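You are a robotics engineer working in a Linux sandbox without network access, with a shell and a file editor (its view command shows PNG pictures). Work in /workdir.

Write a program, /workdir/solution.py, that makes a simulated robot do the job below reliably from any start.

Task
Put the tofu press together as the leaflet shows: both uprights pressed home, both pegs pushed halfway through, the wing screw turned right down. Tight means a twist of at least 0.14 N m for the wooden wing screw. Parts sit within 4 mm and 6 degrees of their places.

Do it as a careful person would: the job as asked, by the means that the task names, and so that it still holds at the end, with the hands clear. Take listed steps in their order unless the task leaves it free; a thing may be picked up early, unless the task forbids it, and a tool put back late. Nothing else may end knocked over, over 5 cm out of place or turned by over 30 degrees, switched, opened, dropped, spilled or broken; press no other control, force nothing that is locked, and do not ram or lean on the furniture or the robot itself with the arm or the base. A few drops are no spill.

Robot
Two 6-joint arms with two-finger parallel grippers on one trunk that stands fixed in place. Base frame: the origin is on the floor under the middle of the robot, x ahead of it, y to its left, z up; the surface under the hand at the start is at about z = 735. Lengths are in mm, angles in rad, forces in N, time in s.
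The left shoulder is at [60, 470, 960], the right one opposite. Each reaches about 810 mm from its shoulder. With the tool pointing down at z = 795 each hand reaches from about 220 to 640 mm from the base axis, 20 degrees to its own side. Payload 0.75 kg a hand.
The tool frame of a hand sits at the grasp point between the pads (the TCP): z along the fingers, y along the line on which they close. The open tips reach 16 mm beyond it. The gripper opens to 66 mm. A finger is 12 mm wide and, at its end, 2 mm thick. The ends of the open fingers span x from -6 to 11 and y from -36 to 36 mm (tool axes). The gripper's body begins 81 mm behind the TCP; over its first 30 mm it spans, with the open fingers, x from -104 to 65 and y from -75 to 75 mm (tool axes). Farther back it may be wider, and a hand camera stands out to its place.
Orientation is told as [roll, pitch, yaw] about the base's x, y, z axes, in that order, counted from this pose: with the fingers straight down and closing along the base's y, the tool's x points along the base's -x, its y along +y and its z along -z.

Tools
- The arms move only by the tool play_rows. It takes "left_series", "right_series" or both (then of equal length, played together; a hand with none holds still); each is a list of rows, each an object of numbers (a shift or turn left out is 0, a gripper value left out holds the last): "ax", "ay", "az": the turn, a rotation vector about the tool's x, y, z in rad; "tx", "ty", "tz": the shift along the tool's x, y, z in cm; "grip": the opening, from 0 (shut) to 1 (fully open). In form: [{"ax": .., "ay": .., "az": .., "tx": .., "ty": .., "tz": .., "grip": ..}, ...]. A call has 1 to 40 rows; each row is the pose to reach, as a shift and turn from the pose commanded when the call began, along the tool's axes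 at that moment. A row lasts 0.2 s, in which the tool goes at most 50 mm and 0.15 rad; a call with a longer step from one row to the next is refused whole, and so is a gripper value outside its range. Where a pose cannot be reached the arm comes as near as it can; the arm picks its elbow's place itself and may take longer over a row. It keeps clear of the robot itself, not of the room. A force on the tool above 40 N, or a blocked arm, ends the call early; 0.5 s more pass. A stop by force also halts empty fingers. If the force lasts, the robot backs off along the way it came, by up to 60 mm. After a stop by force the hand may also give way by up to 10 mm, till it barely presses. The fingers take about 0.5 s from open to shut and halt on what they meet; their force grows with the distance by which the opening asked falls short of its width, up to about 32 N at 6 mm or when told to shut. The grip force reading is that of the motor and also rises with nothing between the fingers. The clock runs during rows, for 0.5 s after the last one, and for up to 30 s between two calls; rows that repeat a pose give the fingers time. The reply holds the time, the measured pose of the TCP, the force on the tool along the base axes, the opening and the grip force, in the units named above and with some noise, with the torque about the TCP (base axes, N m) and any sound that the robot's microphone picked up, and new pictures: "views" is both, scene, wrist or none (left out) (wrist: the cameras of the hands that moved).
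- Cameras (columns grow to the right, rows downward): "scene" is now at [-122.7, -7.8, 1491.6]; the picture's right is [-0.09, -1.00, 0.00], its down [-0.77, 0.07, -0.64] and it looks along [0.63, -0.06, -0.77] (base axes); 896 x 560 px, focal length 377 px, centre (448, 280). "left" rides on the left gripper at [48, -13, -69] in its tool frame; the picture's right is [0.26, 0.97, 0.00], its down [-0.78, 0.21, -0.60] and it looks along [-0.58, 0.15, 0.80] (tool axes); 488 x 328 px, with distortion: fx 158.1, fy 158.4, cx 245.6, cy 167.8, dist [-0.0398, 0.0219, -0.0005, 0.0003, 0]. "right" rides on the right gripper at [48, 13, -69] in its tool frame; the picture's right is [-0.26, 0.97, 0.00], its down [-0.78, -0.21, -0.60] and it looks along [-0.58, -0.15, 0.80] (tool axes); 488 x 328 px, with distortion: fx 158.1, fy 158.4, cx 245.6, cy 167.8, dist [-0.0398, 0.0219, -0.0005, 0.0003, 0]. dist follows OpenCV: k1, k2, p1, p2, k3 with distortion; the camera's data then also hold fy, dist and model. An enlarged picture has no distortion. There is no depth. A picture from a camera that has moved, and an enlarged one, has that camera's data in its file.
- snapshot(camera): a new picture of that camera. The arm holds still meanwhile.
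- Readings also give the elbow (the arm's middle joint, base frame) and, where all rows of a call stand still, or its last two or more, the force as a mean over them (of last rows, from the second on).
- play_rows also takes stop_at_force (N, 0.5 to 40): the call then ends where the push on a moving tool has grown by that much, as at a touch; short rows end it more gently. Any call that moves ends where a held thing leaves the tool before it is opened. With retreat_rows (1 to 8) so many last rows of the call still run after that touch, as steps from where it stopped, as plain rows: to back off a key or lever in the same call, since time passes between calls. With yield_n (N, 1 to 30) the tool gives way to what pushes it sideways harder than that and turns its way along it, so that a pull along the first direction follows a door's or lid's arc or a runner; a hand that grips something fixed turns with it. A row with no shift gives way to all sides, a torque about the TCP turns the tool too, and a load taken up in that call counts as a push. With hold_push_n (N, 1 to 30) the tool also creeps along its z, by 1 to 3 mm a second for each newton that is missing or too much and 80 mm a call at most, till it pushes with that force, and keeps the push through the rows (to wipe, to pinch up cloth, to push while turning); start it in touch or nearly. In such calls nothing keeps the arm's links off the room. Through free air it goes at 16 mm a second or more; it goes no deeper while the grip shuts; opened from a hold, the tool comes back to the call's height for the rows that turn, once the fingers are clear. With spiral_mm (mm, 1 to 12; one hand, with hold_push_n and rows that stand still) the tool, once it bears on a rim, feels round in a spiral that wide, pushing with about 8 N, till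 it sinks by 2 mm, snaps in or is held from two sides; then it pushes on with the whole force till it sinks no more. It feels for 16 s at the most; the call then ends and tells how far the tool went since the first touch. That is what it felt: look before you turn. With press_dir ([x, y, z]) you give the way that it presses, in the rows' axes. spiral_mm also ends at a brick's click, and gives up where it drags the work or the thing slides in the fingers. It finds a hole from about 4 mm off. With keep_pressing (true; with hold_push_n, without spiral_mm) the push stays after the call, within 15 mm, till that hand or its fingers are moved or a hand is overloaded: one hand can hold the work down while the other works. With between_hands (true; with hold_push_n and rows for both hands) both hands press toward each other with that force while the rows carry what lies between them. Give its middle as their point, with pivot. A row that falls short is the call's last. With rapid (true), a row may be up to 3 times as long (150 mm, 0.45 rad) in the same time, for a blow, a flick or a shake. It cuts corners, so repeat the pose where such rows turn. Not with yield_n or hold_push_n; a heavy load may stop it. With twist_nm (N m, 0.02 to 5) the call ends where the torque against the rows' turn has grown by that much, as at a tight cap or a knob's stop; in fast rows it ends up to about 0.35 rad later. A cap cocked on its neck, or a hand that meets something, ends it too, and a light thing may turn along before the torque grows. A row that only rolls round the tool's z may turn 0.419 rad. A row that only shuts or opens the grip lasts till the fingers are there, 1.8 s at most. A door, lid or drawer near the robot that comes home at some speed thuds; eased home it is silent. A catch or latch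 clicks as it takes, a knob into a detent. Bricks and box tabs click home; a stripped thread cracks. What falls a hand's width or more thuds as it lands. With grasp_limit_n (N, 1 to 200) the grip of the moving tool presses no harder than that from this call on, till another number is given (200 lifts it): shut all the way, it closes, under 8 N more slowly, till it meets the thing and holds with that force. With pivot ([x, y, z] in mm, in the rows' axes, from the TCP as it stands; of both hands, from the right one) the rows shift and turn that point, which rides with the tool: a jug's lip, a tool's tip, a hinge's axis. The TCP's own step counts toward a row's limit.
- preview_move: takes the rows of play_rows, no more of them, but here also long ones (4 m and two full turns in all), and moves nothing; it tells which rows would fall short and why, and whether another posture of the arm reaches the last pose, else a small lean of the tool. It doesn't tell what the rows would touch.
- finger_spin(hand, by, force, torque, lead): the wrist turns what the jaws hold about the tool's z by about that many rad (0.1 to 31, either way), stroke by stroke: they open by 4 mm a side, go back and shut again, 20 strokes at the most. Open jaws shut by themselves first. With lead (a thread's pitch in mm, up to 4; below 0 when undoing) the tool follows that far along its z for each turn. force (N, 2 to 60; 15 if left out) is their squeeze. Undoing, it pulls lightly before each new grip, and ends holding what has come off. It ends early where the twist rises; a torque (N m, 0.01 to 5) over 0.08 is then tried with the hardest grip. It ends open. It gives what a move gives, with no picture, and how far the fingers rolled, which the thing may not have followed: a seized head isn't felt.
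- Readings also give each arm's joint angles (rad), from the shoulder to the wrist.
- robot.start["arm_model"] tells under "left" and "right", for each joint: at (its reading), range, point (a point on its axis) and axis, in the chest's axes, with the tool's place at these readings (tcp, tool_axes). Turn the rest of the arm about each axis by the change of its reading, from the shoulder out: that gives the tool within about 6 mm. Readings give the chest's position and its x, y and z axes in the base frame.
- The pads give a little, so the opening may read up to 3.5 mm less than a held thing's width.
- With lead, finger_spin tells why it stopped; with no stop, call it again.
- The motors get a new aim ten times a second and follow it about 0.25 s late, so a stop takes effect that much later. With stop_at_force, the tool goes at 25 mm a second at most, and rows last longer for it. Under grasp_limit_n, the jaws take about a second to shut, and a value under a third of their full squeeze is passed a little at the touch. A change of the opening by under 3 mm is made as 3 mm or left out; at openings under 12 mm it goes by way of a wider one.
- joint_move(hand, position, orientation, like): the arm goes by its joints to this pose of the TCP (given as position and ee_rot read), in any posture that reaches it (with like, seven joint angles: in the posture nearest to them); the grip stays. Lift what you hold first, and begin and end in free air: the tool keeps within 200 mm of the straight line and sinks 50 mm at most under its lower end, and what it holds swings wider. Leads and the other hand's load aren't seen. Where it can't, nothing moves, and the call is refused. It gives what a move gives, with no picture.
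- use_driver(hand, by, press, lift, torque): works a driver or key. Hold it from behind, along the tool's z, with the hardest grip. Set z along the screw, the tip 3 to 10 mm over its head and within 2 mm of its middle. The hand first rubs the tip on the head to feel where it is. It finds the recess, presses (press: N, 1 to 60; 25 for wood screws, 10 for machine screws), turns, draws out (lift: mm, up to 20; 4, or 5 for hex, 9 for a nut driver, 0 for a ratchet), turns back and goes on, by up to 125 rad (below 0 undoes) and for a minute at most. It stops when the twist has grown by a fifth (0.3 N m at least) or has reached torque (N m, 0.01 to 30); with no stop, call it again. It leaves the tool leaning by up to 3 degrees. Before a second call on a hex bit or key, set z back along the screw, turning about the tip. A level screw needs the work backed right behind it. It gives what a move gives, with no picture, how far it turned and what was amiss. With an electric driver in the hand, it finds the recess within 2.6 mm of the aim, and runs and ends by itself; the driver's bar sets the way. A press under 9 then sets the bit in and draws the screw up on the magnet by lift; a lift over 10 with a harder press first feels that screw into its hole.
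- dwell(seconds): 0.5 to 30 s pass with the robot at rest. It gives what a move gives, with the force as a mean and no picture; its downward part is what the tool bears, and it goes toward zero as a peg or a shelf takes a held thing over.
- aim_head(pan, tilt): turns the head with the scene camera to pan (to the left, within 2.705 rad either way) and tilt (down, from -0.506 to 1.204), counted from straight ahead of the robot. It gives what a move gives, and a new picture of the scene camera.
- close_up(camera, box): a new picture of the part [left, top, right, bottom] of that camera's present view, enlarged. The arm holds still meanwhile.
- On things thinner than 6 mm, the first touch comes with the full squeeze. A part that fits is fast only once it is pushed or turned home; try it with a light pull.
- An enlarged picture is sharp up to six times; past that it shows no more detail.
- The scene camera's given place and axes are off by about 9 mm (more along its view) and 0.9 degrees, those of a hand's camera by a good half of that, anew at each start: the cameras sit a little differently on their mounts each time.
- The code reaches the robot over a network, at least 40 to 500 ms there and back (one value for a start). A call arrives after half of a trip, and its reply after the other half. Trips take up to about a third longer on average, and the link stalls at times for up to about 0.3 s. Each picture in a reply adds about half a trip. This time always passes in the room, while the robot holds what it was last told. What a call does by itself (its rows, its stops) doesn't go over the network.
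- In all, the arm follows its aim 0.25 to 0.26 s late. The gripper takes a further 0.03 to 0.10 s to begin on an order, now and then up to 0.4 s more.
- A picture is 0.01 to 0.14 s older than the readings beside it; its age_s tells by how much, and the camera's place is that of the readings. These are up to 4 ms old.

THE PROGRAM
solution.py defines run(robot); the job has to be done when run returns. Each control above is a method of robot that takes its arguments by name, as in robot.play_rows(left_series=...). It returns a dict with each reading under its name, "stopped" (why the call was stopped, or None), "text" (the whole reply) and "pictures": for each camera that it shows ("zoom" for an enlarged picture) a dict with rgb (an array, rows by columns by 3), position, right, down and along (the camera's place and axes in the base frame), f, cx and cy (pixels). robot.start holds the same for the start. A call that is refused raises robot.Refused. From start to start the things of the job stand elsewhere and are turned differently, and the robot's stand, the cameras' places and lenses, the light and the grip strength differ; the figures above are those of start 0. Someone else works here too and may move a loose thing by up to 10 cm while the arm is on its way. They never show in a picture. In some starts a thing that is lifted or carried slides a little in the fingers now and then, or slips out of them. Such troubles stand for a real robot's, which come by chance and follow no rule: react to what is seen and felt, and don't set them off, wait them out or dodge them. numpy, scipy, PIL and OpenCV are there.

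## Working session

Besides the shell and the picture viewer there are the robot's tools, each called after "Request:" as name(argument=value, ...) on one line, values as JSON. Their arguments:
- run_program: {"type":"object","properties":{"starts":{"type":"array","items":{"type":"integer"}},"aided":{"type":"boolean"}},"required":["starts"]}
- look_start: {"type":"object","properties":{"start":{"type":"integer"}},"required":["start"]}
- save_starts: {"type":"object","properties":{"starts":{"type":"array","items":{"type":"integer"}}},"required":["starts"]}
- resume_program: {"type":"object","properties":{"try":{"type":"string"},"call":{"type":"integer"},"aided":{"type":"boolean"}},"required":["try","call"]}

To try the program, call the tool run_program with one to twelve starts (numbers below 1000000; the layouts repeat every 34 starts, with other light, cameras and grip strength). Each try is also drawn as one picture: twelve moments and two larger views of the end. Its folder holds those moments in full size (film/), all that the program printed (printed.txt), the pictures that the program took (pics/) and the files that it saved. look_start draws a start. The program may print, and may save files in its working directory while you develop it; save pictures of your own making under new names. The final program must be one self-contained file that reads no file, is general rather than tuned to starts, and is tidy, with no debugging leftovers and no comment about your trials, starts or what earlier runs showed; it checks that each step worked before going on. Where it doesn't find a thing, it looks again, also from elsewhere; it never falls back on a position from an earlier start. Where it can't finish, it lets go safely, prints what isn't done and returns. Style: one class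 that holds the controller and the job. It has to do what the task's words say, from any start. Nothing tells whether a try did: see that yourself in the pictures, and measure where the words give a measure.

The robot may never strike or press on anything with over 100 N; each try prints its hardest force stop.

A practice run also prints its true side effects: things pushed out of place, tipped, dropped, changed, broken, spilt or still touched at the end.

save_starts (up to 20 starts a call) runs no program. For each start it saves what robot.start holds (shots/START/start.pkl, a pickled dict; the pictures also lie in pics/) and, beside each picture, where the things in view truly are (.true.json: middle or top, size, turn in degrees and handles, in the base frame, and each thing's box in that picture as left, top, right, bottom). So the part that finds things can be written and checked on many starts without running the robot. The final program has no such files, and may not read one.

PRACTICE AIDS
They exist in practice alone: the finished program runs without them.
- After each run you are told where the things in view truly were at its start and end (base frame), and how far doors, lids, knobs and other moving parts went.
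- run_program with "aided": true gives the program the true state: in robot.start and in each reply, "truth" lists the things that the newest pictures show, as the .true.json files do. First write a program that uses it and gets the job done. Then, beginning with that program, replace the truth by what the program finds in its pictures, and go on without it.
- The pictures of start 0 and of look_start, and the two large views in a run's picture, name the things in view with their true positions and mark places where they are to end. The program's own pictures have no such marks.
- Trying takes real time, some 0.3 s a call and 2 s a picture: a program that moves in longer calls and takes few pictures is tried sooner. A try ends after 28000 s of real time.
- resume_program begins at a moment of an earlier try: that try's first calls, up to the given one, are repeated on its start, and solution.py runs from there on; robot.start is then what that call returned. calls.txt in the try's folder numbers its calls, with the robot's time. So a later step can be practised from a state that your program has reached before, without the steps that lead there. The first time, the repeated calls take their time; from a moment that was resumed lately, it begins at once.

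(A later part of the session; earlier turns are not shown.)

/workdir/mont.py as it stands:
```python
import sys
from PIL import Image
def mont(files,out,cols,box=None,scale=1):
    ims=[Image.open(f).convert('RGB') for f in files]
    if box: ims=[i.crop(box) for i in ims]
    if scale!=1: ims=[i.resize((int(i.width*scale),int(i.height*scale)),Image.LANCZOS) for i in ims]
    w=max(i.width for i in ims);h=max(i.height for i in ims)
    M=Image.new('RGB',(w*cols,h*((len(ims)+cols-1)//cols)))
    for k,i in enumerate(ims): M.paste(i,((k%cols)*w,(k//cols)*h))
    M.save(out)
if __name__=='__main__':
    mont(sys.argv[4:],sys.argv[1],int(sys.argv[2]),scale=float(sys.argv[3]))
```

Request:
run_program(starts=[0])

```text
start 0: the program ran to its end; ended at 12 s after 14 calls; force stops 0; side effects: none; picture: runs/004_start0/film.png
truly, at the start (base frame, mm): long mould side middle [625.0, 220.0, 780.0], turned -90.0 degrees; short mould side middle [510.0, 220.0, 777.0], turned -90.0 degrees; locking peg middle [385.0, -280.0, 761.0], turned -90.0 degrees; long mould side middle [570.0, 220.0, 780.0], turned -90.0 degrees; short mould side middle [455.0, 220.0, 777.0], turned -90.0 degrees; locking peg middle [385.0, -335.0, 761.0], turned -90.0 degrees; pressing plate middle [362.0, -115.0, 766.0], turned -117.0 degrees; pressure block middle [472.0, -423.0, 775.0], turned 100.0 degrees; press beam middle [618.0, -385.0, 759.0], turned -90.0 degrees; press upright middle [398.0, 259.0, 818.0], turned -83.0 degrees; press upright middle [297.0, 164.0, 753.0], turned -180.0 degrees; wooden wing screw middle [442.0, -488.0, 762.0], turned -122.0 degrees; tofu press board middle [490.0, -80.0, 753.0], turned -90.0 degrees; tofu press base middle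 [540.0, -80.0, 759.0], turned -90.0 degrees; four-dot tile middle [400.0, 610.0, 740.0], turned -1.0 degrees; one-bamboo tile middle [370.0, 610.0, 740.0], turned 0.0 degrees
truly, at the end (base frame, mm): long mould side middle [625.0, 220.0, 780.0], turned -90.0 degrees; short mould side middle [510.0, 220.0, 777.0], turned -90.0 degrees; locking peg middle [385.0, -280.0, 761.0], turned -90.0 degrees; long mould side middle [570.0, 220.0, 780.0], turned -90.0 degrees; short mould side middle [455.0, 220.0, 777.0], turned -90.0 degrees; locking peg middle [385.0, -335.0, 761.0], turned -90.0 degrees; pressing plate middle [362.0, -115.0, 766.0], turned -117.0 degrees; pressure block middle [472.0, -423.0, 775.0], turned 100.0 degrees; press beam middle [618.0, -385.0, 759.0], turned -90.0 degrees; press upright middle [398.0, 259.0, 818.0], turned -83.0 degrees; press upright middle [297.0, 164.0, 753.0], turned -180.0 degrees; wooden wing screw middle [442.0, -488.0, 762.0], turned -122.0 degrees; six-dot tile middle [308.0, 610.0, 740.0], turned -1.0 degrees; seven-dot tile middle [278.0, 610.0, 740.0], turned 0.0 degrees; five-dot tile middle [339.0, 610.0, 740.0], turned 0.0 degrees; nine-dot tile middle [248.0, 610.0, 740.0], turned 0.0 degrees
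60, 896, 3) {'position': array([-122.7,   -7.8, 1491.6]), 'right': array([-0.0919, -0.9958,  0.    ]), 'down': array([-0.768 ,  0.0709, -0.6365]), 'along': array([ 0.6338, -0.0585, -0.7713]), 'f': 3515.7, 'cx': 126.0, 'cy': 1680.0, 'age_s': 0.03} None
[365, 150, 450, 220] (560, 896, 3) {'position': array([-122.7,   -7.8, 1491.6]), 'right': array([-0.0919, -0.9958,  0.    ]), 'down': array([-0.768 ,  0.0709, -0.6365]), 'along': array([ 0.6338, -0.0585, -0.7713]), 'f': 3013.4, 'cx': 772.0, 'cy': 1040.0, 'age_s': 0.023} None
[440, 150, 525, 220] (560, 896, 3) {'position': array([-122.7,   -7.8, 1491.6]), 'right': array([-0.0919, -0.9958,  0.    ]), 'down': array([-0.768 ,  0.0709, -0.6365]), 'along': array([ 0.6338, -0.0585, -0.7713]), 'f': 3013.4, 'cx': 172.0, 'cy': 1040.0, 'age_s': 0.026} None
[400, 215, 525, 295] (560, 896, 3) {'position': array([-122.7,   -7.8, 1491.6]), 'right': array([-0.0919, -0.9958,  0.    ]), 'down': array([-0.768 ,  0.0709, -0.6365]), 'along': array([ 0.6338, -0.0585, -0.7713]), 'f': 2636.7, 'cx': 346.5, 'cy': 455.0, 'age_s': 0.019} None
[290, 215, 390, 305] (560, 896, 3) {'position': array([-122.7,   -7.8, 1491.6]), 'right': array([-0.0919, -0.9958,  0.    ]), 'down': array([-0.768 ,  0.0709, -0.6365]), 'along': array([ 0.6338, -0.0585, -0.7713]), 'f': 2343.8, 'cx': 1120.0, 'cy': 404.4, 'age_s': 0.022} None
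[285, 265, 400, 375] (560, 896, 3) {'position': array([-122.7,   -7.8, 1491.6]), 'right': array([-0.0919, -0.9958,  0.    ]), 'down': array([-0.768 ,  0.0709, -0.6365]), 'along': array([ 0.6338, -0.0585, -0.7713]), 'f': 1917.6, 'cx': 985.1, 'cy': 76.4, 'age_s': 0.048} None
[505, 205, 640, 290] (560, 896, 3) {'position': array([-122.7,   -7.8, 1491.6]), 'right': array([-0.0919, -0.9958,  0.    ]), 'down': array([-0.768 ,  0.0709, -0.6365]), 'along': array([ 0.6338, -0.0585, -0.7713]), 'f': 2481.6, 'cx': -372.2, 'cy': 494.1, 'age_s': 0.041} None
[525, 245, 660, 330] (560, 896, 3) {'position': array([-122.7,   -7.8, 1491.6]), 'right': array([-0.0919, -0.9958,  0.    ]), 'down': array([-0.768 ,  0.0709, -0.6365]), 'along': array([ 0.6338, -0.0585, -0.7713]), 'f': 2481.6, 'cx': -504.0, 'cy': 230.6, 'age_s': 0.044} None
[440, 280, 525, 340] (560, 896, 3) {'position': array([-122.7,   -7.8, 1491.6]), 'right': array([-0.0919, -0.9958,  0.    ]), 'down': array([-0.768 ,  0.0709, -0.6365]), 'along': array([ 0.6338, -0.0585, -0.7713]), 'f': 3515.7, 'cx': 126.0, 'cy': 0.0, 'age_s': 0.024} None
9.33 times; it has an f, cx and cy of its own
```

```bash
cd /workdir; ls runs/004_start0 runs/004_start0/pics; head -c 2500 runs/004_start0/printed.txt; cat runs/004_start0/calls.txt; python3 mont.py m.png 2 1 $(ls runs/004_start0/pics/*zoom*.png | head -5)
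```

```text
runs/004_start0:
calls.txt
film
film.png
pics
printed.txt
solution.py

runs/004_start0/pics:
000_left.json
000_left.png
000_right.json
000_right.png
000_scene.json
000_scene.png
003_scene.json
003_scene.png
004_zoom.json
004_zoom.png
005_zoom.json
005_zoom.png
006_zoom.json
006_zoom.png
007_zoom.json
007_zoom.png
008_zoom.json
008_zoom.png
009_zoom.json
009_zoom.png
010_zoom.json
010_zoom.png
011_zoom.json
011_zoom.png
012_zoom.json
012_zoom.png
014_zoom.json
014_zoom.png
015_zoom.json
015_zoom.png
['Refused', 'start']
time_s: 2.4
left_position: [399.3, 262.5, 1013.7]
left_ee_rot: [0.01, 0.012, -0.004]
left_wrist_force: [-0.3, 0.2, 0.0]
left_wrist_torque: [-0.02, -0.01, 0.01]
left_finger_gap: 66.0
left_grasp_force: 0.2
left_joint angles: [0.55, 0.148, 0.0, 1.539, -0.002, 1.471, 0.546]
left_elbow: [148.0, 416.0, 1248.0]
right_position: [301.4, -559.2, 1045.3]
right_ee_rot: [0.01, 0.019, 0.003]
right_wrist_force: [8.5, -2.6, 4.6]
right_wrist_torque: [0.15, 0.21, -0.03]
right_finger_gap: 66.0
right_grasp_force: 0.1
right_joint angles: [-0.356, -0.319, 0.0, 1.951, 0.003, 1.531, -0.361]
right_elbow: [25.1, -457.0, 1264.0]
chest position: [-0.1, -0.1, 959.9]
chest axes: [[1.0, -0.0001, 0.0], [0.0001, 1.0, 0.0], [0.0, 0.0, 1.0]]
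head pan, tilt: [-0.093, 0.881]
time_s: 4.5
left_position: [301.5, 561.0, 1045.9]
left_ee_rot: [-0.004, 0.014, 0.0]
left_wrist_force: [7.2, 2.9, 1.9]
left_wrist_torque: [0.17, -0.15, 0.0]
left_finger_gap: 66.0
left_grasp_force: 0.0
left_joint angles: [-0.36, -0.323, 0.0, 1.953, -0.002, 1.525, -0.36]
left_elbow: [23.9, 456.0, 1262.9]
right_position: [301.0, -559.7, 1045.1]
right_ee_rot: [0.01, 0.019, 0.003]
right_wrist_force: [7.6, -2.7, 2.3]
right_wrist_torque: [0.1, 0.23, -0.03]
right_finger_gap: 66.0
right_grasp_force: 0.2
right_joint angles: [-0.36, -0.321, 0.0, 1.953, 0.003, 1.531, -0.363]
right_elbow: [24.0, -457.1, 1263.1]
chest position: [-0.1, -0.1, 959.9]
chest axes: [[1.0, 0.0001, 0.0], [-0.0001, 1.0, 0.0], [0.0, 0.0, 1.0]]
head pan, tilt: [-0.093, 0.881]
time_s: 5.8
left_position: [301.2, 560.8, 1045.6]
left_ee_rot: [-0.004, 0.014, 0.0]
left_wrist_force: [7.5, 2.9, 2.4]
left_wrist_torque: [0.14, -0.18, 0.07]
left_finger_gap: 66.0
left_grasp_force: 0.0
left_joint angles: [-0.36, -0.323, 0.0, 1.953, -0.002, 1.525, -0.36]
left_elbow: [23.9, 456.0, 1262.9]
right_position: [300.9, -559.7, 1045.0]
right_ee_rot: [0.01, 0.019, 0.003]
right_wrist_force: [6.8, -2.0, 2.0]
right_wrist_torque: [0.09, 0.17, -0.03]
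right_finger_gap: 66.0
right_grasp_force: 0.0
right_joint angles: [-0.36, -0.321, 0.0, 1.953, 0.003, 1.531, -0.363]
right_elbow: [24.0, -457.1, 1263.1]
chest position: [-0.1, -0.1, 959.9]
chest axes: [[1.0, 0.0, 0.0], [0.0, 1.0, 0.0], [0.0, 0.0, 1.0]]
head pan, tilt: [-0.093, 0.881]
[360, 95, 530, 220] (560, 896, 3) {'position': array([-122.7,   -7.8, 1491.6]), 'right': array([-0.0919, -0.9958,  0.    ]), 'down': array([-0.768 ,  0.0709, -0.6365]), 'along': array([ 0.6338, -0.0585, -0.7713]), 'f': 1687.5, 'cx': 461.4, 'cy': 81 2.4 s joint_move
2 4.5 s joint_move
3 5.8 s aim_head
4 6.4 s close_up
5 7.0 s close_up
6 7.5 s close_up
7 8.1 s close_up
8 8.7 s close_up
9 9.2 s close_up
10 9.8 s close_up
11 10.4 s close_up
12 10.9 s close_up
13 11.5 s close_up
14 12.1 s close_up
```

View /workdir/m.png

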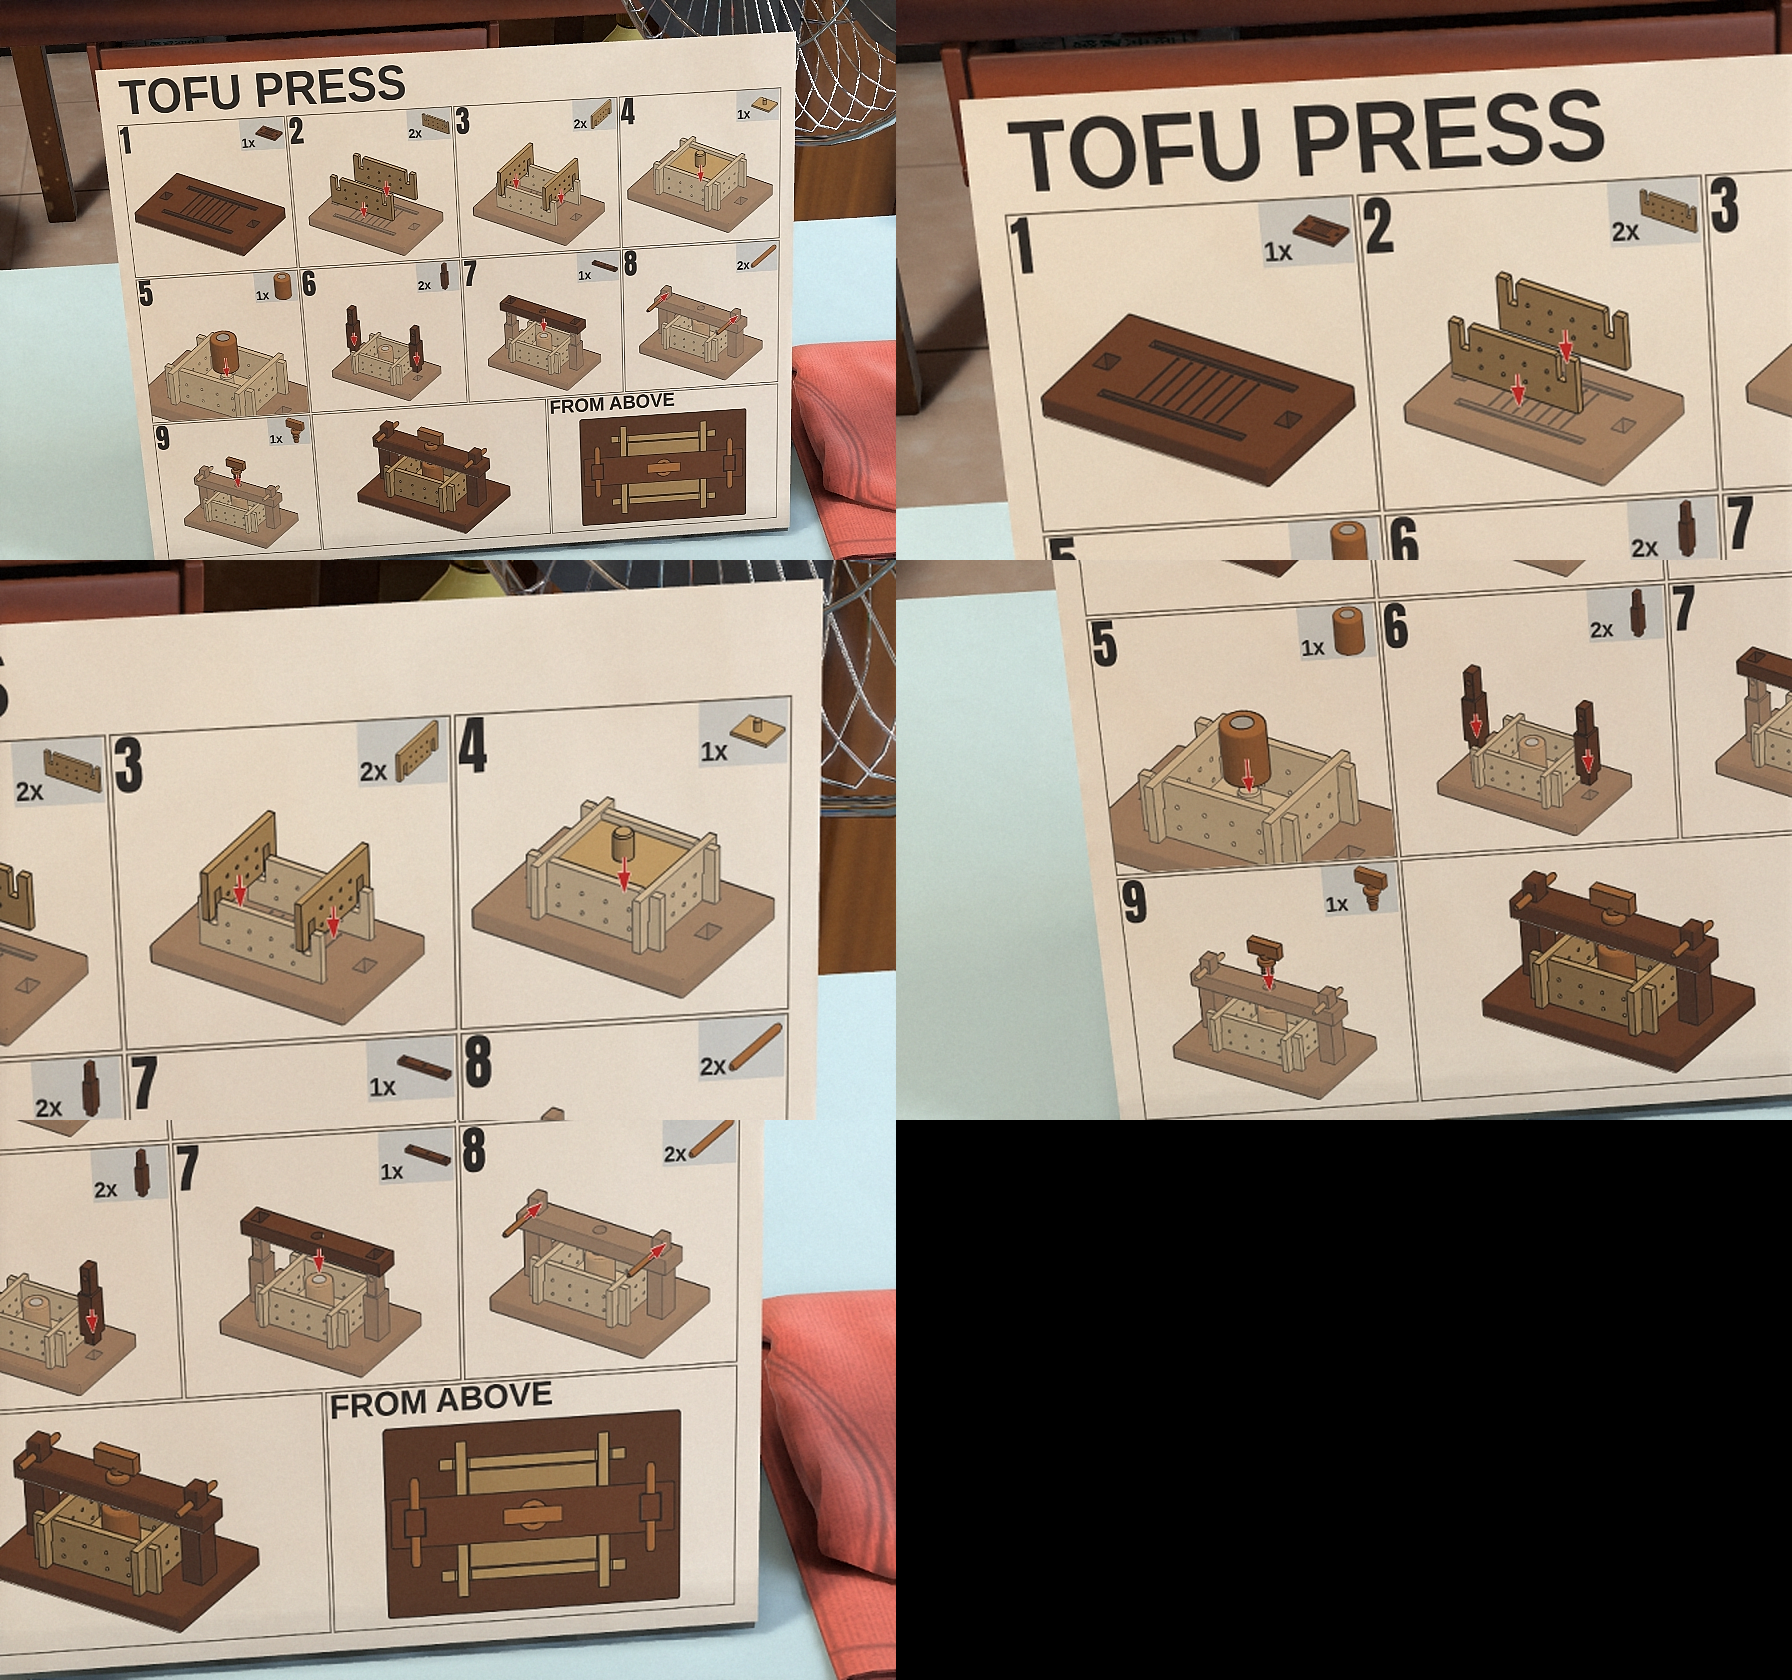

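```bash
cd /workdir; python3 mont.py m.png 2 1 $(ls runs/004_start0/pics/*zoom*.png | tail -6)
```

```text
(no output)
```

View /workdir/m.png

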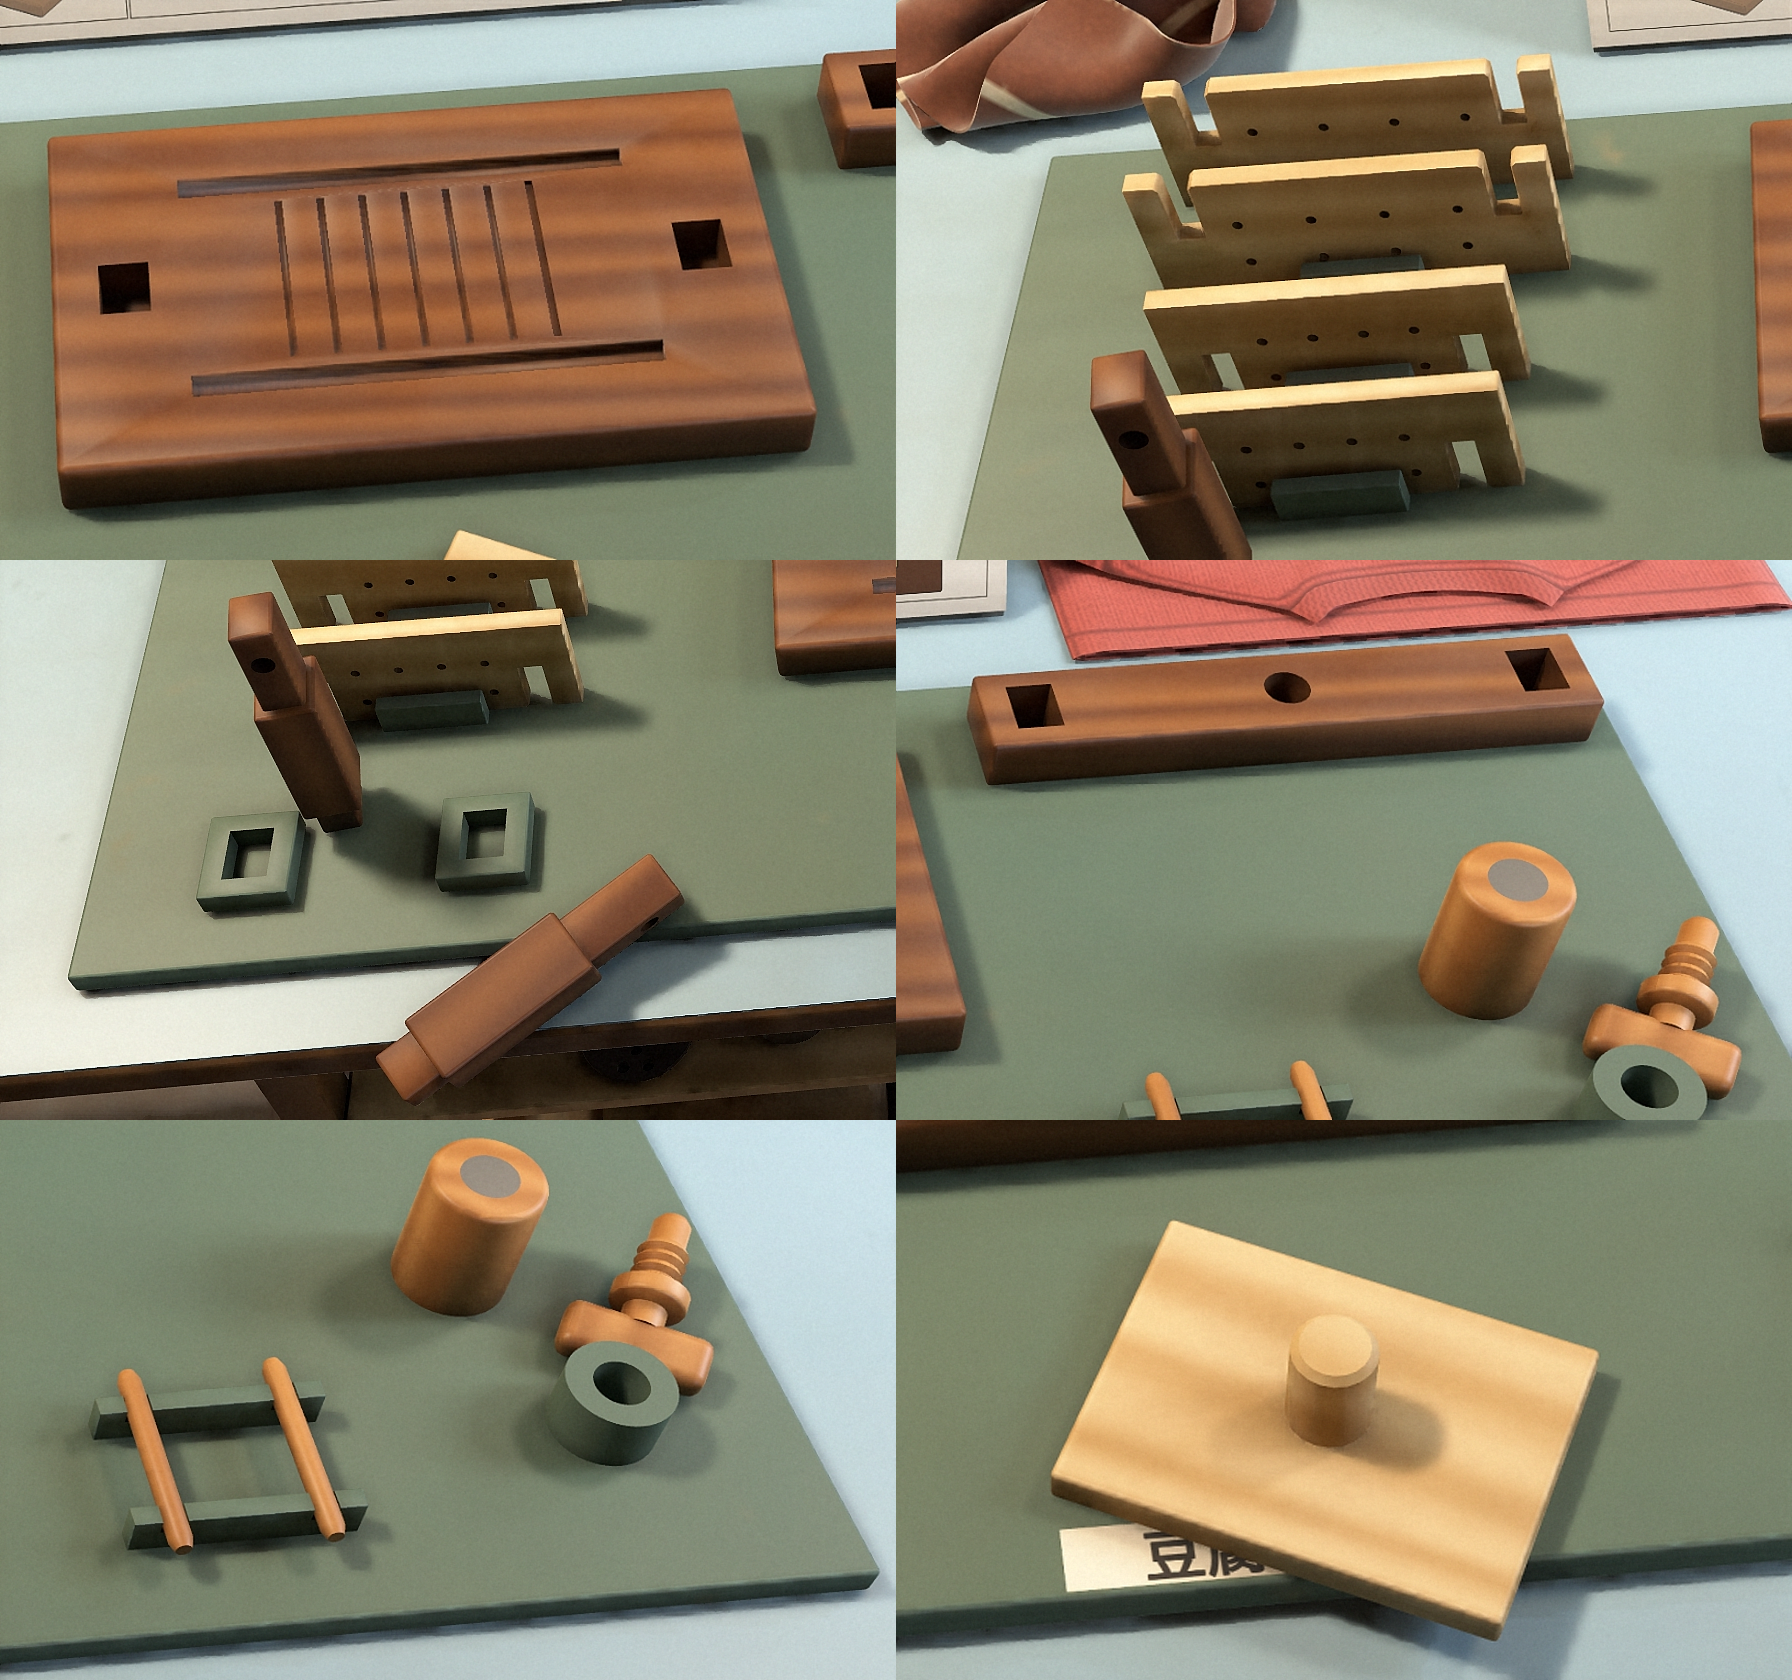

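View /workdir/runs/004_start0/film.png

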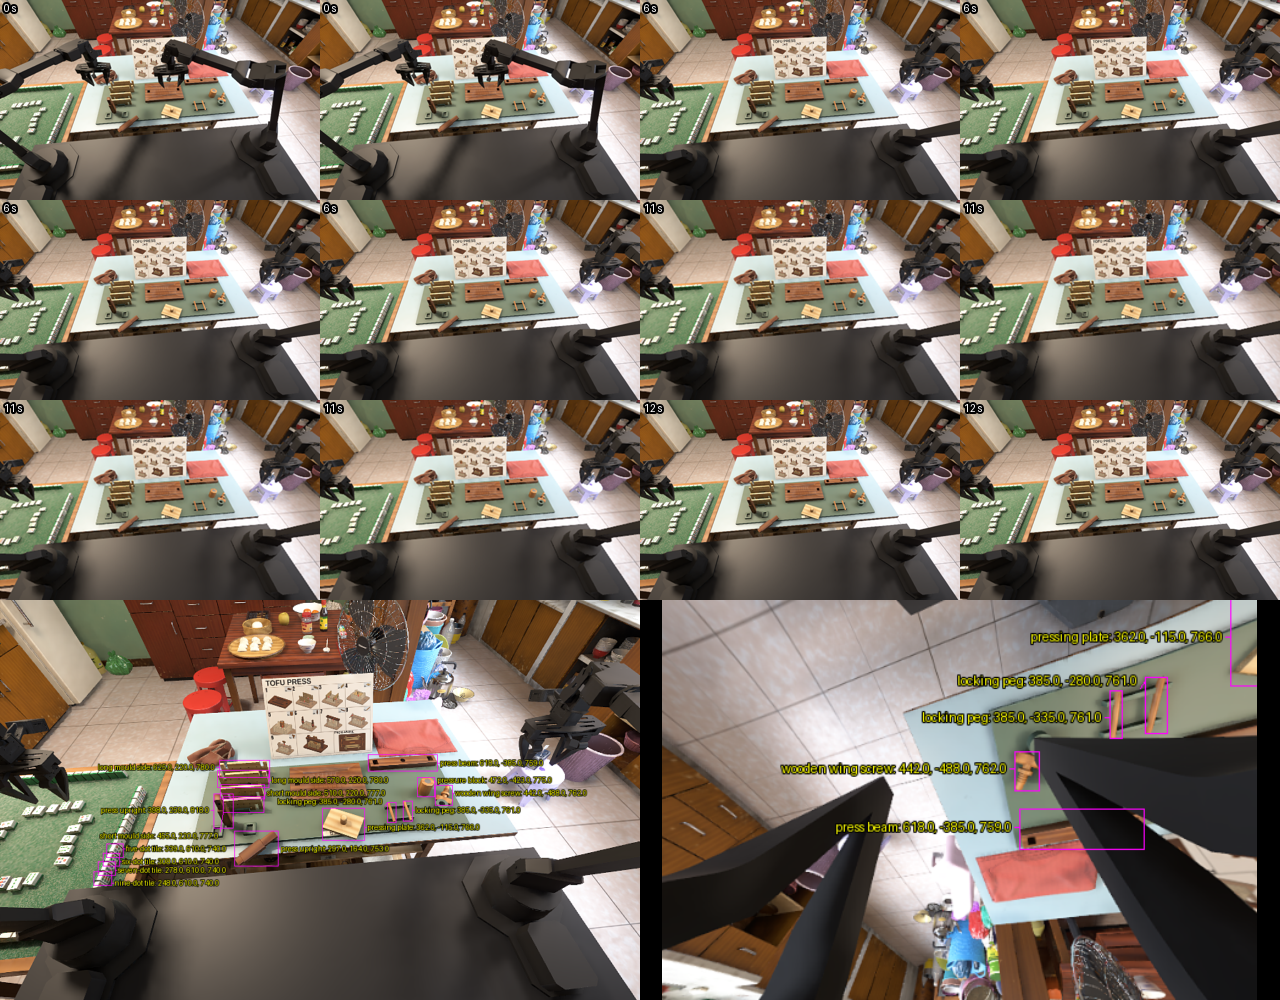

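```bash
cd /workdir; cat > kin0.py <<'E'
import pickle,numpy as np
from scipy.spatial.transform import Rotation as Rot
np.set_printoptions(precision=4,suppress=True,linewidth=150)
for s in (0,1,5):
  d=pickle.load(open(f'shots/{s}/start.pkl','rb'))
  for h in('left','right'):
    m=d['arm_model'][h]
    P=np.array(m['point']);A=np.array(m['axis']);at=np.array(m['at'])
    tcp=np.array(m['tcp']);R=np.array(m['tool_axes']).T
    # back to zero
    P=P.copy();A=A.copy()
    for i in range(7):
        if not A[i].any(): continue
        r=Rot.from_rotvec(-at[i]*A[i]/np.linalg.norm(A[i])).as_matrix()
        P[i+1:]=(P[i+1:]-P[i])@r.T+P[i];A[i+1:]=A[i+1:]@r.T
        tcp=r@(tcp-P[i])+P[i];R=r@R
    if s==0: print(h,'\n',np.c_[P,A],'\n',R)
    print(tcp, d[h+'_position'],np.array(m['tcp'])+d['chest position'])
    p=d['pictures'][h]; Rt=np.array(m['tool_axes']).T
    print('cam',Rt.T@(p['position']-d[h+'_position']),(Rt.T@np.array([p['right'],p['down'],p['along']]).T).T.ravel(),p['f'],p['cx'],p['cy'],p['dist'])
  print(d['pictures']['scene']['position'],d['pictures']['scene']['f'],d['head pan, tilt'])
for s in range(34):
  d=pickle.load(open(f'shots/{s}/start.pkl','rb'))
  print(s,d['pictures']['scene']['position'],d['pictures']['scene']['f'],d['head pan, tilt'],d['left_position'],d['right_position'],d['pictures']['left']['f'],d['chest position'])
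E
python3 kin0.py
```

```text
left 
 [[ 60.     470.     -48.       0.       0.      -1.    ]
 [ 60.     470.       0.      -0.       1.       0.    ]
 [ 60.     470.       0.       0.       0.       0.    ]
 [119.5673 470.0003 300.0276  -0.       1.      -0.    ]
 [119.581  469.9814 499.9868  -0.0001  -0.      -1.    ]
 [119.6247 469.9814 600.0828  -0.       1.0001   0.    ]
 [119.7236 470.0075 704.7992  -0.       0.      -1.    ]] 
 [[ 1.      0.0008 -0.0008]
 [-0.0008  1.     -0.    ]
 [ 0.0007 -0.      1.    ]]
[119.626  469.9743 799.811 ] [399.4, 262.5, 1013.7] [ 399.3  262.5 1013.5]
cam [ 46.768  -11.9587 -69.6234] [ 0.2561  0.9666 -0.0016 -0.7766  0.2049 -0.5957 -0.5756  0.1537  0.8033] 158.1 245.6 167.8 [-0.0398  0.0219 -0.0005  0.0003  0.    ]
right 
 [[  60.     -470.      -48.1       0.        0.        1.    ]
 [  60.     -470.        0.       -0.        1.        0.    ]
 [  60.     -470.        0.        0.        0.        0.    ]
 [ 119.51   -469.9962  300.0454   -0.        1.       -0.    ]
 [ 119.5727 -470.0277  500.0546    0.        0.0001    1.    ]
 [ 119.5024 -469.9629  600.0028   -0.0001    1.        0.    ]
 [ 119.4783 -470.034   704.8193   -0.0001   -0.        1.    ]] 
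 [[ 1.     -0.001  -0.0009]
 [ 0.0009  1.     -0.    ]
 [ 0.001   0.      1.    ]]
[ 119.4121 -470.0045  799.8334] [340.9, -89.9, 1019.0] [ 340.7  -89.8 1018.8]
cam [ 47.3592  12.0036 -68.4844] [-0.2562  0.9666 -0.0007 -0.7766 -0.2064 -0.5952 -0.5755 -0.1519  0.8035] 158.1 245.6 167.8 [-0.0398  0.0219 -0.0005  0.0003  0.    ]
[-122.7   -7.8 1491.6] 376.7 [-0.093, 0.881]
[119.5628 469.9652 799.818 ] [409.9, 388.9, 1006.9] [ 409.8  389.  1006.9]
cam [ 47.9812 -11.5816 -69.9396] [ 0.2554  0.9668 -0.0001 -0.775   0.2047 -0.5979 -0.5781  0.1529  0.8015] 158.1 245.6 167.8 [-0.0398  0.0219 -0.0005  0.0003  0.    ]
[ 119.3918 -469.9826  799.7591] [288.8, -3.1, 1039.4] [ 288.8   -3.  1039.4]
cam [ 47.1926  13.128  -68.4514] [-0.2563  0.9667 -0.0009 -0.7749 -0.206  -0.5977 -0.5779 -0.1525  0.8017] 158.1 245.6 167.8 [-0.0398  0.0219 -0.0005  0.0003  0.    ]
[-117.8   14.5 1500.1] 390.7 [0.161, 0.784]
[119.6116 469.9563 799.7386] [298.6, 341.5, 1056.1] [ 298.6  341.4 1056.3]
cam [ 47.7839 -13.545  -69.9727] [ 0.2548  0.9671 -0.0002 -0.7763  0.2044 -0.5962 -0.5764  0.1522  0.8029] 158.1 245.6 167.8 [-0.0398  0.0219 -0.0005  0.0003  0.    ]
[ 119.3776 -470.0104  799.7886] [288.7, 1.5, 1032.6] [ 288.6    1.6 1032.6]
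cam [ 48.5258  12.7314 -68.6187] [-0.2568  0.9664 -0.0001 -0.7761 -0.2064 -0.5959 -0.576  -0.1531  0.8031] 158.1 245.6 167.8 [-0.0398  0.0219 -0.0005  0.0003  0.    ]
[-138.2   15.8 1476.2] 353.4 [0.223, 1.079]
0 [-122.7   -7.8 1491.6] 376.7 [-0.093, 0.881] [399.4, 262.5, 1013.7] [340.9, -89.9, 1019.0] 158.1 [-0.1, -0.1, 959.9]
1 [-117.8   14.5 1500.1] 390.7 [0.161, 0.784] [409.9, 388.9, 1006.9] [288.8, -3.1, 1039.4] 158.1 [0.0, 0.0, 959.9]
2 [-123.3    7.2 1490.7] 362.0 [0.086, 0.892] [395.9, 452.8, 997.2] [351.5, -15.5, 961.7] 158.1 [-0.2, 0.0, 960.0]
3 [-127.7   -4.8 1485.1] 415.9 [-0.061, 0.96] [341.7, 240.6, 1033.1] [275.4, -86.2, 1085.8] 158.1 [-0.0, 0.1, 960.1]
4 [-130.8   -1.1 1474.7] 451.4 [-0.014, 1.04] [440.0, 292.3, 988.2] [342.5, -82.6, 987.9] 158.1 [-0.0, 0.0, 960.1]
5 [-138.2   15.8 1476.2] 353.4 [0.223, 1.079] [298.6, 341.5, 1056.1] [288.7, 1.5, 1032.6] 158.1 [-0.1, -0.0, 959.9]
6 [-127.6   12.5 1486.3] 424.5 [0.155, 0.946] [432.3, 312.5, 1029.5] [345.1, -68.3, 962.4] 158.1 [0.1, 0.2, 960.0]
7 [-122.5    5.8 1491.5] 450.4 [0.07, 0.881] [351.0, 225.8, 1058.0] [347.4, -52.7, 961.7] 158.1 [-0.1, 0.1, 960.1]
8 [-133.7   -6.2 1479. ] 356.6 [-0.086, 1.04] [450.7, 292.4, 1004.8] [341.8, -86.5, 1036.4] 158.1 [0.1, -0.1, 960.2]
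9 [-119.9    5.4 1495.2] 346.0 [0.061, 0.84] [412.0, 281.6, 1048.5] [348.7, -43.9, 961.9] 158.1 [0.1, 0.1, 960.1]
10 [-118.1   -2.  1497.8] 395.5 [-0.023, 0.81] [345.7, 235.3, 1066.9] [275.6, -84.6, 1082.1] 158.1 [0.0, 0.0, 960.0]
11 [-131.2   11.  1482. ] 382.1 [0.145, 1.0] [359.5, 297.8, 1016.9] [349.5, -45.4, 1021.3] 158.1 [-0.0, 0.1, 959.9]
12 [-130.2    8.1 1482.7] 465.3 [0.105, 0.991] [426.0, 326.7, 1060.9] [351.3, -29.3, 1012.4] 158.1 [-0.0, -0.0, 960.1]
13 [-118.2    7.  1498. ] 420.9 [0.079, 0.808] [341.6, 241.4, 1066.2] [335.7, -109.4, 1023.4] 158.1 [-0.0, 0.1, 960.1]
14 [-132.     4.1 1480.5] 370.5 [0.056, 1.019] [372.2, 188.5, 998.1] [281.9, -61.1, 1045.8] 158.1 [-0.1, 0.1, 959.9]
15 [-136.6  -14.1 1477.4] 418.5 [-0.197, 1.063] [435.5, 384.7, 1031.4] [350.9, -27.6, 962.0] 158.1 [-0.0, -0.1, 960.0]
16 [-119.    -8.1 1496.8] 390.2 [-0.093, 0.82] [371.5, 392.7, 1066.6] [285.3, -40.7, 1049.2] 158.1 [0.0, 0.0, 960.1]
17 [-126.     4.2 1487.2] 427.8 [0.052, 0.934] [338.7, 244.8, 1064.0] [343.3, -79.9, 989.1] 158.1 [-0.0, 0.0, 960.0]
18 [-126.8    1.4 1486. ] 410.0 [0.017, 0.949] [372.0, 323.7, 1052.8] [343.5, -77.8, 1018.0] 158.1 [0.0, 0.1, 960.1]
19 [-118.7    4.8 1497.1] 393.3 [0.054, 0.819] [318.2, 361.7, 1008.9] [352.4, 10.8, 961.3] 158.1 [-0.1, 0.0, 960.0]
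20 [-124.5    6.5 1489. ] 464.0 [0.079, 0.911] [382.9, 299.6, 1062.5] [278.5, -73.4, 1041.6] 158.1 [0.0, -0.1, 960.0]
21 [-139.     2.6 1474.1] 440.6 [0.038, 1.11] [279.8, 403.6, 1090.4] [352.0, 3.7, 961.6] 158.1 [0.0, 0.1, 960.0]
22 [-120.5    1.8 1494.2] 465.9 [0.021, 0.852] [306.8, 175.4, 1063.5] [272.1, -96.4, 1054.0] 158.1 [-0.2, 0.0, 960.1]
23 [-138.1    4.3 1474.9] 356.8 [0.061, 1.098] [420.1, 333.3, 986.5] [499.1, -470.0, 980.9] 158.1 [0.1, -0.0, 960.0]
24 [-127.5   12.  1486.3] 374.4 [0.15, 0.946] [386.0, 335.7, 1057.1] [345.3, -70.1, 962.0] 158.1 [0.2, -0.0, 960.0]
25 [-123.1   22.3 1494.5] 383.7 [0.26, 0.846] [353.9, 386.8, 1053.3] [285.7, 39.7, 961.4] 158.1 [0.0, -0.1, 959.9]
26 [-131.1    4.9 1481.5] 418.9 [0.065, 1.007] [338.9, 244.0, 1033.3] [345.9, -59.6, 961.9] 158.1 [-0.1, 0.2, 960.1]
27 [-126.2   -8.3 1487.3] 366.5 [-0.101, 0.934] [311.7, 337.3, 1042.5] [286.8, 23.7, 961.4] 158.1 [-0.0, 0.1, 960.0]
28 [-130.3   -3.3 1482.2] 386.2 [-0.044, 0.997] [358.9, 213.1, 1012.6] [283.6, -52.9, 1045.1] 158.1 [0.2, -0.0, 959.9]
29 [-136.   -28.9 1482.2] 342.4 [-0.387, 0.998] [355.8, 266.3, 1014.7] [343.0, -78.9, 1004.5] 158.1 [0.1, -0.1, 960.0]
30 [-125.9   -5.4 1487.2] 451.4 [-0.066, 0.934] [338.6, 243.4, 1053.0] [283.2, -51.6, 1053.7] 158.1 [0.0, 0.0, 960.1]
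31 [-120.2    3.6 1494.7] 429.9 [0.042, 0.845] [436.8, 353.0, 1017.9] [343.7, -77.7, 1015.6] 158.1 [-0.1, 0.0, 959.9]
32 [-130.3    9.8 1482.9] 395.4 [0.127, 0.99] [360.4, 211.1, 999.3] [338.9, -97.2, 988.0] 158.1 [-0.0, 0.1, 960.1]
33 [-120.5   -9.7 1494.8] 341.2 [-0.112, 0.843] [428.7, 363.1, 1045.7] [349.0, -43.9, 961.6] 158.1 [0.1, 0.1, 959.9]
```

```bash
cd /workdir; mkdir -p src; cat > src/k0.py <<'E'
import numpy as np
from scipy.spatial.transform import Rotation as Rot
R0=np.diag([-1.,1,-1])
def rpy2R(v): return Rot.from_euler('xyz',v).as_matrix()@R0
def R2rpy(R): return Rot.from_matrix(R@R0).as_euler('xyz')
def Rx(a): return Rot.from_rotvec([a,0,0]).as_matrix()
def Ry(a): return Rot.from_rotvec([0,a,0]).as_matrix()
def Rz(a): return Rot.from_rotvec([0,0,a]).as_matrix()
def fk(h,q):
    s=1 if h=='right' else -1
    p=np.array([60,-470.*s,960]);R=Rz(s*q[0])@Ry(q[1]);p=p+R@[59.55,0,300];R=R@Ry(q[3]);p=p+R@[0,0,300]
    R=R@Rz(s*q[4])@Ry(q[5])@Rz(s*q[6]);return p+R@[0,0,199.8],R
E
cat > solution.py <<'E'
import numpy as np,sys,os,pickle,time
sys.path.insert(0,'/workdir/src')
from k0 import *
np.set_printoptions(precision=2,suppress=True,linewidth=170)
def run(robot):
    print(os.getcwd(),os.cpu_count())
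    h='right'
    log=[]
    def show(tag,r):
        p,R=fk(h,r[h+'_joint angles'])
        print(tag,r['time_s'],np.array(r[h+'_position']),np.array(r[h+'_ee_rot'])*57.3,'F',r[h+'_wrist_force'],'T',r[h+'_wrist_torque'],'fk',p-r[h+'_position'],r['stopped'])
    r=robot.joint_move(hand='left',position=[300,560,1050],orientation=[0,0,0])
    r=robot.joint_move(hand='right',position=[500,-150,880],orientation=[0,0,0]);show('jm',r);print(r['text'])
    r=robot.dwell(seconds=1);show('dw',r);print(r['text'])
    r=robot.dwell(seconds=3);show('dw',r)
    for ax in('tx','ty','tz'):
        for st in [.1]*6+[-.1]*12+[.1]*6:
            r=robot.play_rows(right_series=[{ax:st}]);show(f'{ax}{st}',r)
    print(r['text'])
    for st in [.01]*4+[-.01]*8+[.01]*4:
        r=robot.play_rows(right_series=[{'ax':st}]);show(f'ax{st}',r)
    r=robot.joint_move(hand='right',position=[500,-150,880],orientation=[0,0,0]);show('jm',r)
    r=robot.joint_move(hand='right',position=[501,-150,880],orientation=[0,0,0]);show('jm',r)
    r=robot.joint_move(hand='right',position=[505,-150,880],orientation=[0,0,0]);show('jm',r)
    t=time.time();r=robot.snapshot(camera='right');print(time.time()-t,r['text'],r.keys())
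    for box in ([0,0,488,328],[122,82,366,246],[200,20,320,100]):
        t=time.time();r=robot.close_up(camera='right',box=box);z=r['pictures']['zoom']; print(time.time()-t,r['text'],z['rgb'].shape,{k:v for k,v in z.items() if k!='rgb'})
    t=time.time();r=robot.close_up(camera='scene',box=[420,120,600,280]);print(time.time()-t)
    r=robot.preview_move(right_series=[{'tx':-30}]);print(r)
E
```

```text
(no output)
```

Request:
run_program(starts=[0])

```text
start 0: the program ran to its end; ended at 110 s after 101 calls; force stops 0; side effects: none; picture: runs/005_start0/film.png
truly, at the start (base frame, mm): long mould side middle [625.0, 220.0, 780.0], turned -90.0 degrees; short mould side middle [510.0, 220.0, 777.0], turned -90.0 degrees; locking peg middle [385.0, -280.0, 761.0], turned -90.0 degrees; long mould side middle [570.0, 220.0, 780.0], turned -90.0 degrees; short mould side middle [455.0, 220.0, 777.0], turned -90.0 degrees; locking peg middle [385.0, -335.0, 761.0], turned -90.0 degrees; pressing plate middle [362.0, -115.0, 766.0], turned -117.0 degrees; pressure block middle [472.0, -423.0, 775.0], turned 100.0 degrees; press beam middle [618.0, -385.0, 759.0], turned -90.0 degrees; press upright middle [398.0, 259.0, 818.0], turned -83.0 degrees; press upright middle [297.0, 164.0, 753.0], turned -180.0 degrees; wooden wing screw middle [442.0, -488.0, 762.0], turned -122.0 degrees; tofu press board middle [490.0, -80.0, 753.0], turned -90.0 degrees; tofu press base middle [540.0, -80.0, 759.0], turned -90.0 degrees; four-dot tile middle [400.0, 610.0, 740.0], turned -1.0 degrees; one-bamboo tile middle [370.0, 610.0, 740.0], turned 0.0 degrees
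truly, at the end (base frame, mm): long mould side middle [625.0, 220.0, 780.0], turned -90.0 degrees; short mould side middle [510.0, 220.0, 777.0], turned -90.0 degrees; locking peg middle [385.0, -280.0, 761.0], turned -90.0 degrees; long mould side middle [570.0, 220.0, 780.0], turned -90.0 degrees; short mould side middle [455.0, 220.0, 777.0], turned -90.0 degrees; locking peg middle [385.0, -335.0, 761.0], turned -90.0 degrees; pressing plate middle [362.0, -115.0, 766.0], turned -117.0 degrees; pressure block middle [472.0, -423.0, 775.0], turned 100.0 degrees; press beam middle [618.0, -385.0, 759.0], turned -90.0 degrees; press upright middle [398.0, 259.0, 818.0], turned -83.0 degrees; press upright middle [297.0, 164.0, 753.0], turned -180.0 degrees; wooden wing screw middle [442.0, -488.0, 762.0], turned -122.0 degrees; tofu press base middle [540.0, -80.0, 759.0], turned -90.0 degrees; tofu press board middle [490.0, -80.0, 753.0], turned -90.0 degrees; six-dot tile middle [308.0, 610.0, 740.0], turned -1.0 degrees; seven-dot tile middle [278.0, 610.0, 740.0], turned 0.0 degrees
0.8] T [-0.21, 0.16, 0.05] fk [ 0.18 -0.09  0.07] None
ax-0.01 98.2 [ 495.9 -150.9  858.5] [0.   1.78 0.11] F [18.6, 12.0, -3.0] T [-0.25, 0.16, 0.02] fk [-0.06 -0.08 -0.07] None
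ax-0.01 99.5 [ 495.7 -151.1  858.2] [0.52 1.89 0.17] F [18.6, 14.0, -3.1] T [-0.18, 0.18, -0.03] fk [ 0.16 -0.37  0.4 ] None
ax0.01 100.5 [ 494.7 -151.9  860.1] [0.29 2.23 0.23] F [-2.6, -1.5, -4.3] T [0.18, -0.12, -0.01] fk [ 0.29 -0.18  0.2 ] None
ax0.01 101.6 [ 495.5 -153.3  861. ] [-0.11  2.01 -0.23] F [-4.0, -2.0, -3.6] T [0.2, -0.09, 0.0] fk [0.35 0.16 0.44] None
ax0.01 102.7 [ 496.1 -154.2  861.4] [-0.52  1.72 -0.29] F [-5.5, -3.8, -4.1] T [0.23, -0.17, -0.01] fk [-0.19  0.27  0.02] None
ax0.01 103.8 [ 496.7 -154.2  866.6] [-1.03  1.6  -0.29] F [-9.3, -7.3, -3.0] T [0.21, -0.16, 0.02] fk [0.3  0.21 0.32] None
jm 104.8 [ 496.5 -153.2  867. ] [-0.97  1.49 -0.23] F [-10.8, -7.1, -2.3] T [0.19, -0.14, 0.02] fk [-0.35 -0.31 -0.06] None
jm 105.9 [ 496.8 -153.   867.8] [-0.97  1.49 -0.23] F [-11.1, -7.6, -3.7] T [0.24, -0.16, -0.01] fk [-0.   -0.04 -0.  ] None
jm 107.0 [ 501.  -151.3  871.8] [-0.69  1.09 -0.17] F [-15.5, -10.5, -1.7] T [0.21, -0.12, -0.02] fk [-0.07 -0.09  0.39] None
0.788254976272583 taken dict_keys(['stopped', 'text', 'taken', 'pictures'])
0.7473266124725342 0.98 times; it has an f, cx and cy of its own (327, 488, 3) {'position': array([ 455.1, -138.5,  940.7]), 'right': array([ 0.26,  0.97, -0.02]), 'down': array([ 0.79, -0.2 ,  0.58]), 'along': array([ 0.56, -0.16, -0.81]), 'f': 155.5, 'cx': 245.3, 'cy': 167.1, 'age_s': 0.025}
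0.7280833721160889 1.96 times; it has an f, cx and cy of its own (327, 488, 3) {'position': array([ 455.2, -138.5,  940.8]), 'right': array([ 0.26,  0.97, -0.02]), 'down': array([ 0.79, -0.2 ,  0.58]), 'along': array([ 0.56, -0.16, -0.81]), 'f': 310.4, 'cx': 247.4, 'cy': 171.0, 'age_s': 0.041}
0.8316781520843506 4.00 times; it has an f, cx and cy of its own (327, 488, 3) {'position': array([ 455.2, -138.4,  940.8]), 'right': array([ 0.26,  0.97, -0.02]), 'down': array([ 0.79, -0.2 ,  0.58]), 'along': array([ 0.56, -0.16, -0.81]), 'f': 632.2, 'cx': 185.6, 'cy': 599.6, 'age_s': 0.024}
1.1008565425872803
{'stopped': None, 'text': 'right hand would fall short: row 1 (row 1: the arm is stretched; short by 244.0 mm and 0.0 rad; no clear posture reaches the last pose from here)', 'right hand would fall short': 'row 1 (row 1: the arm is stretched; short by 244.0 mm and 0.0 rad; no clear posture reaches the last pose from here)', 'pictures': {}}
```

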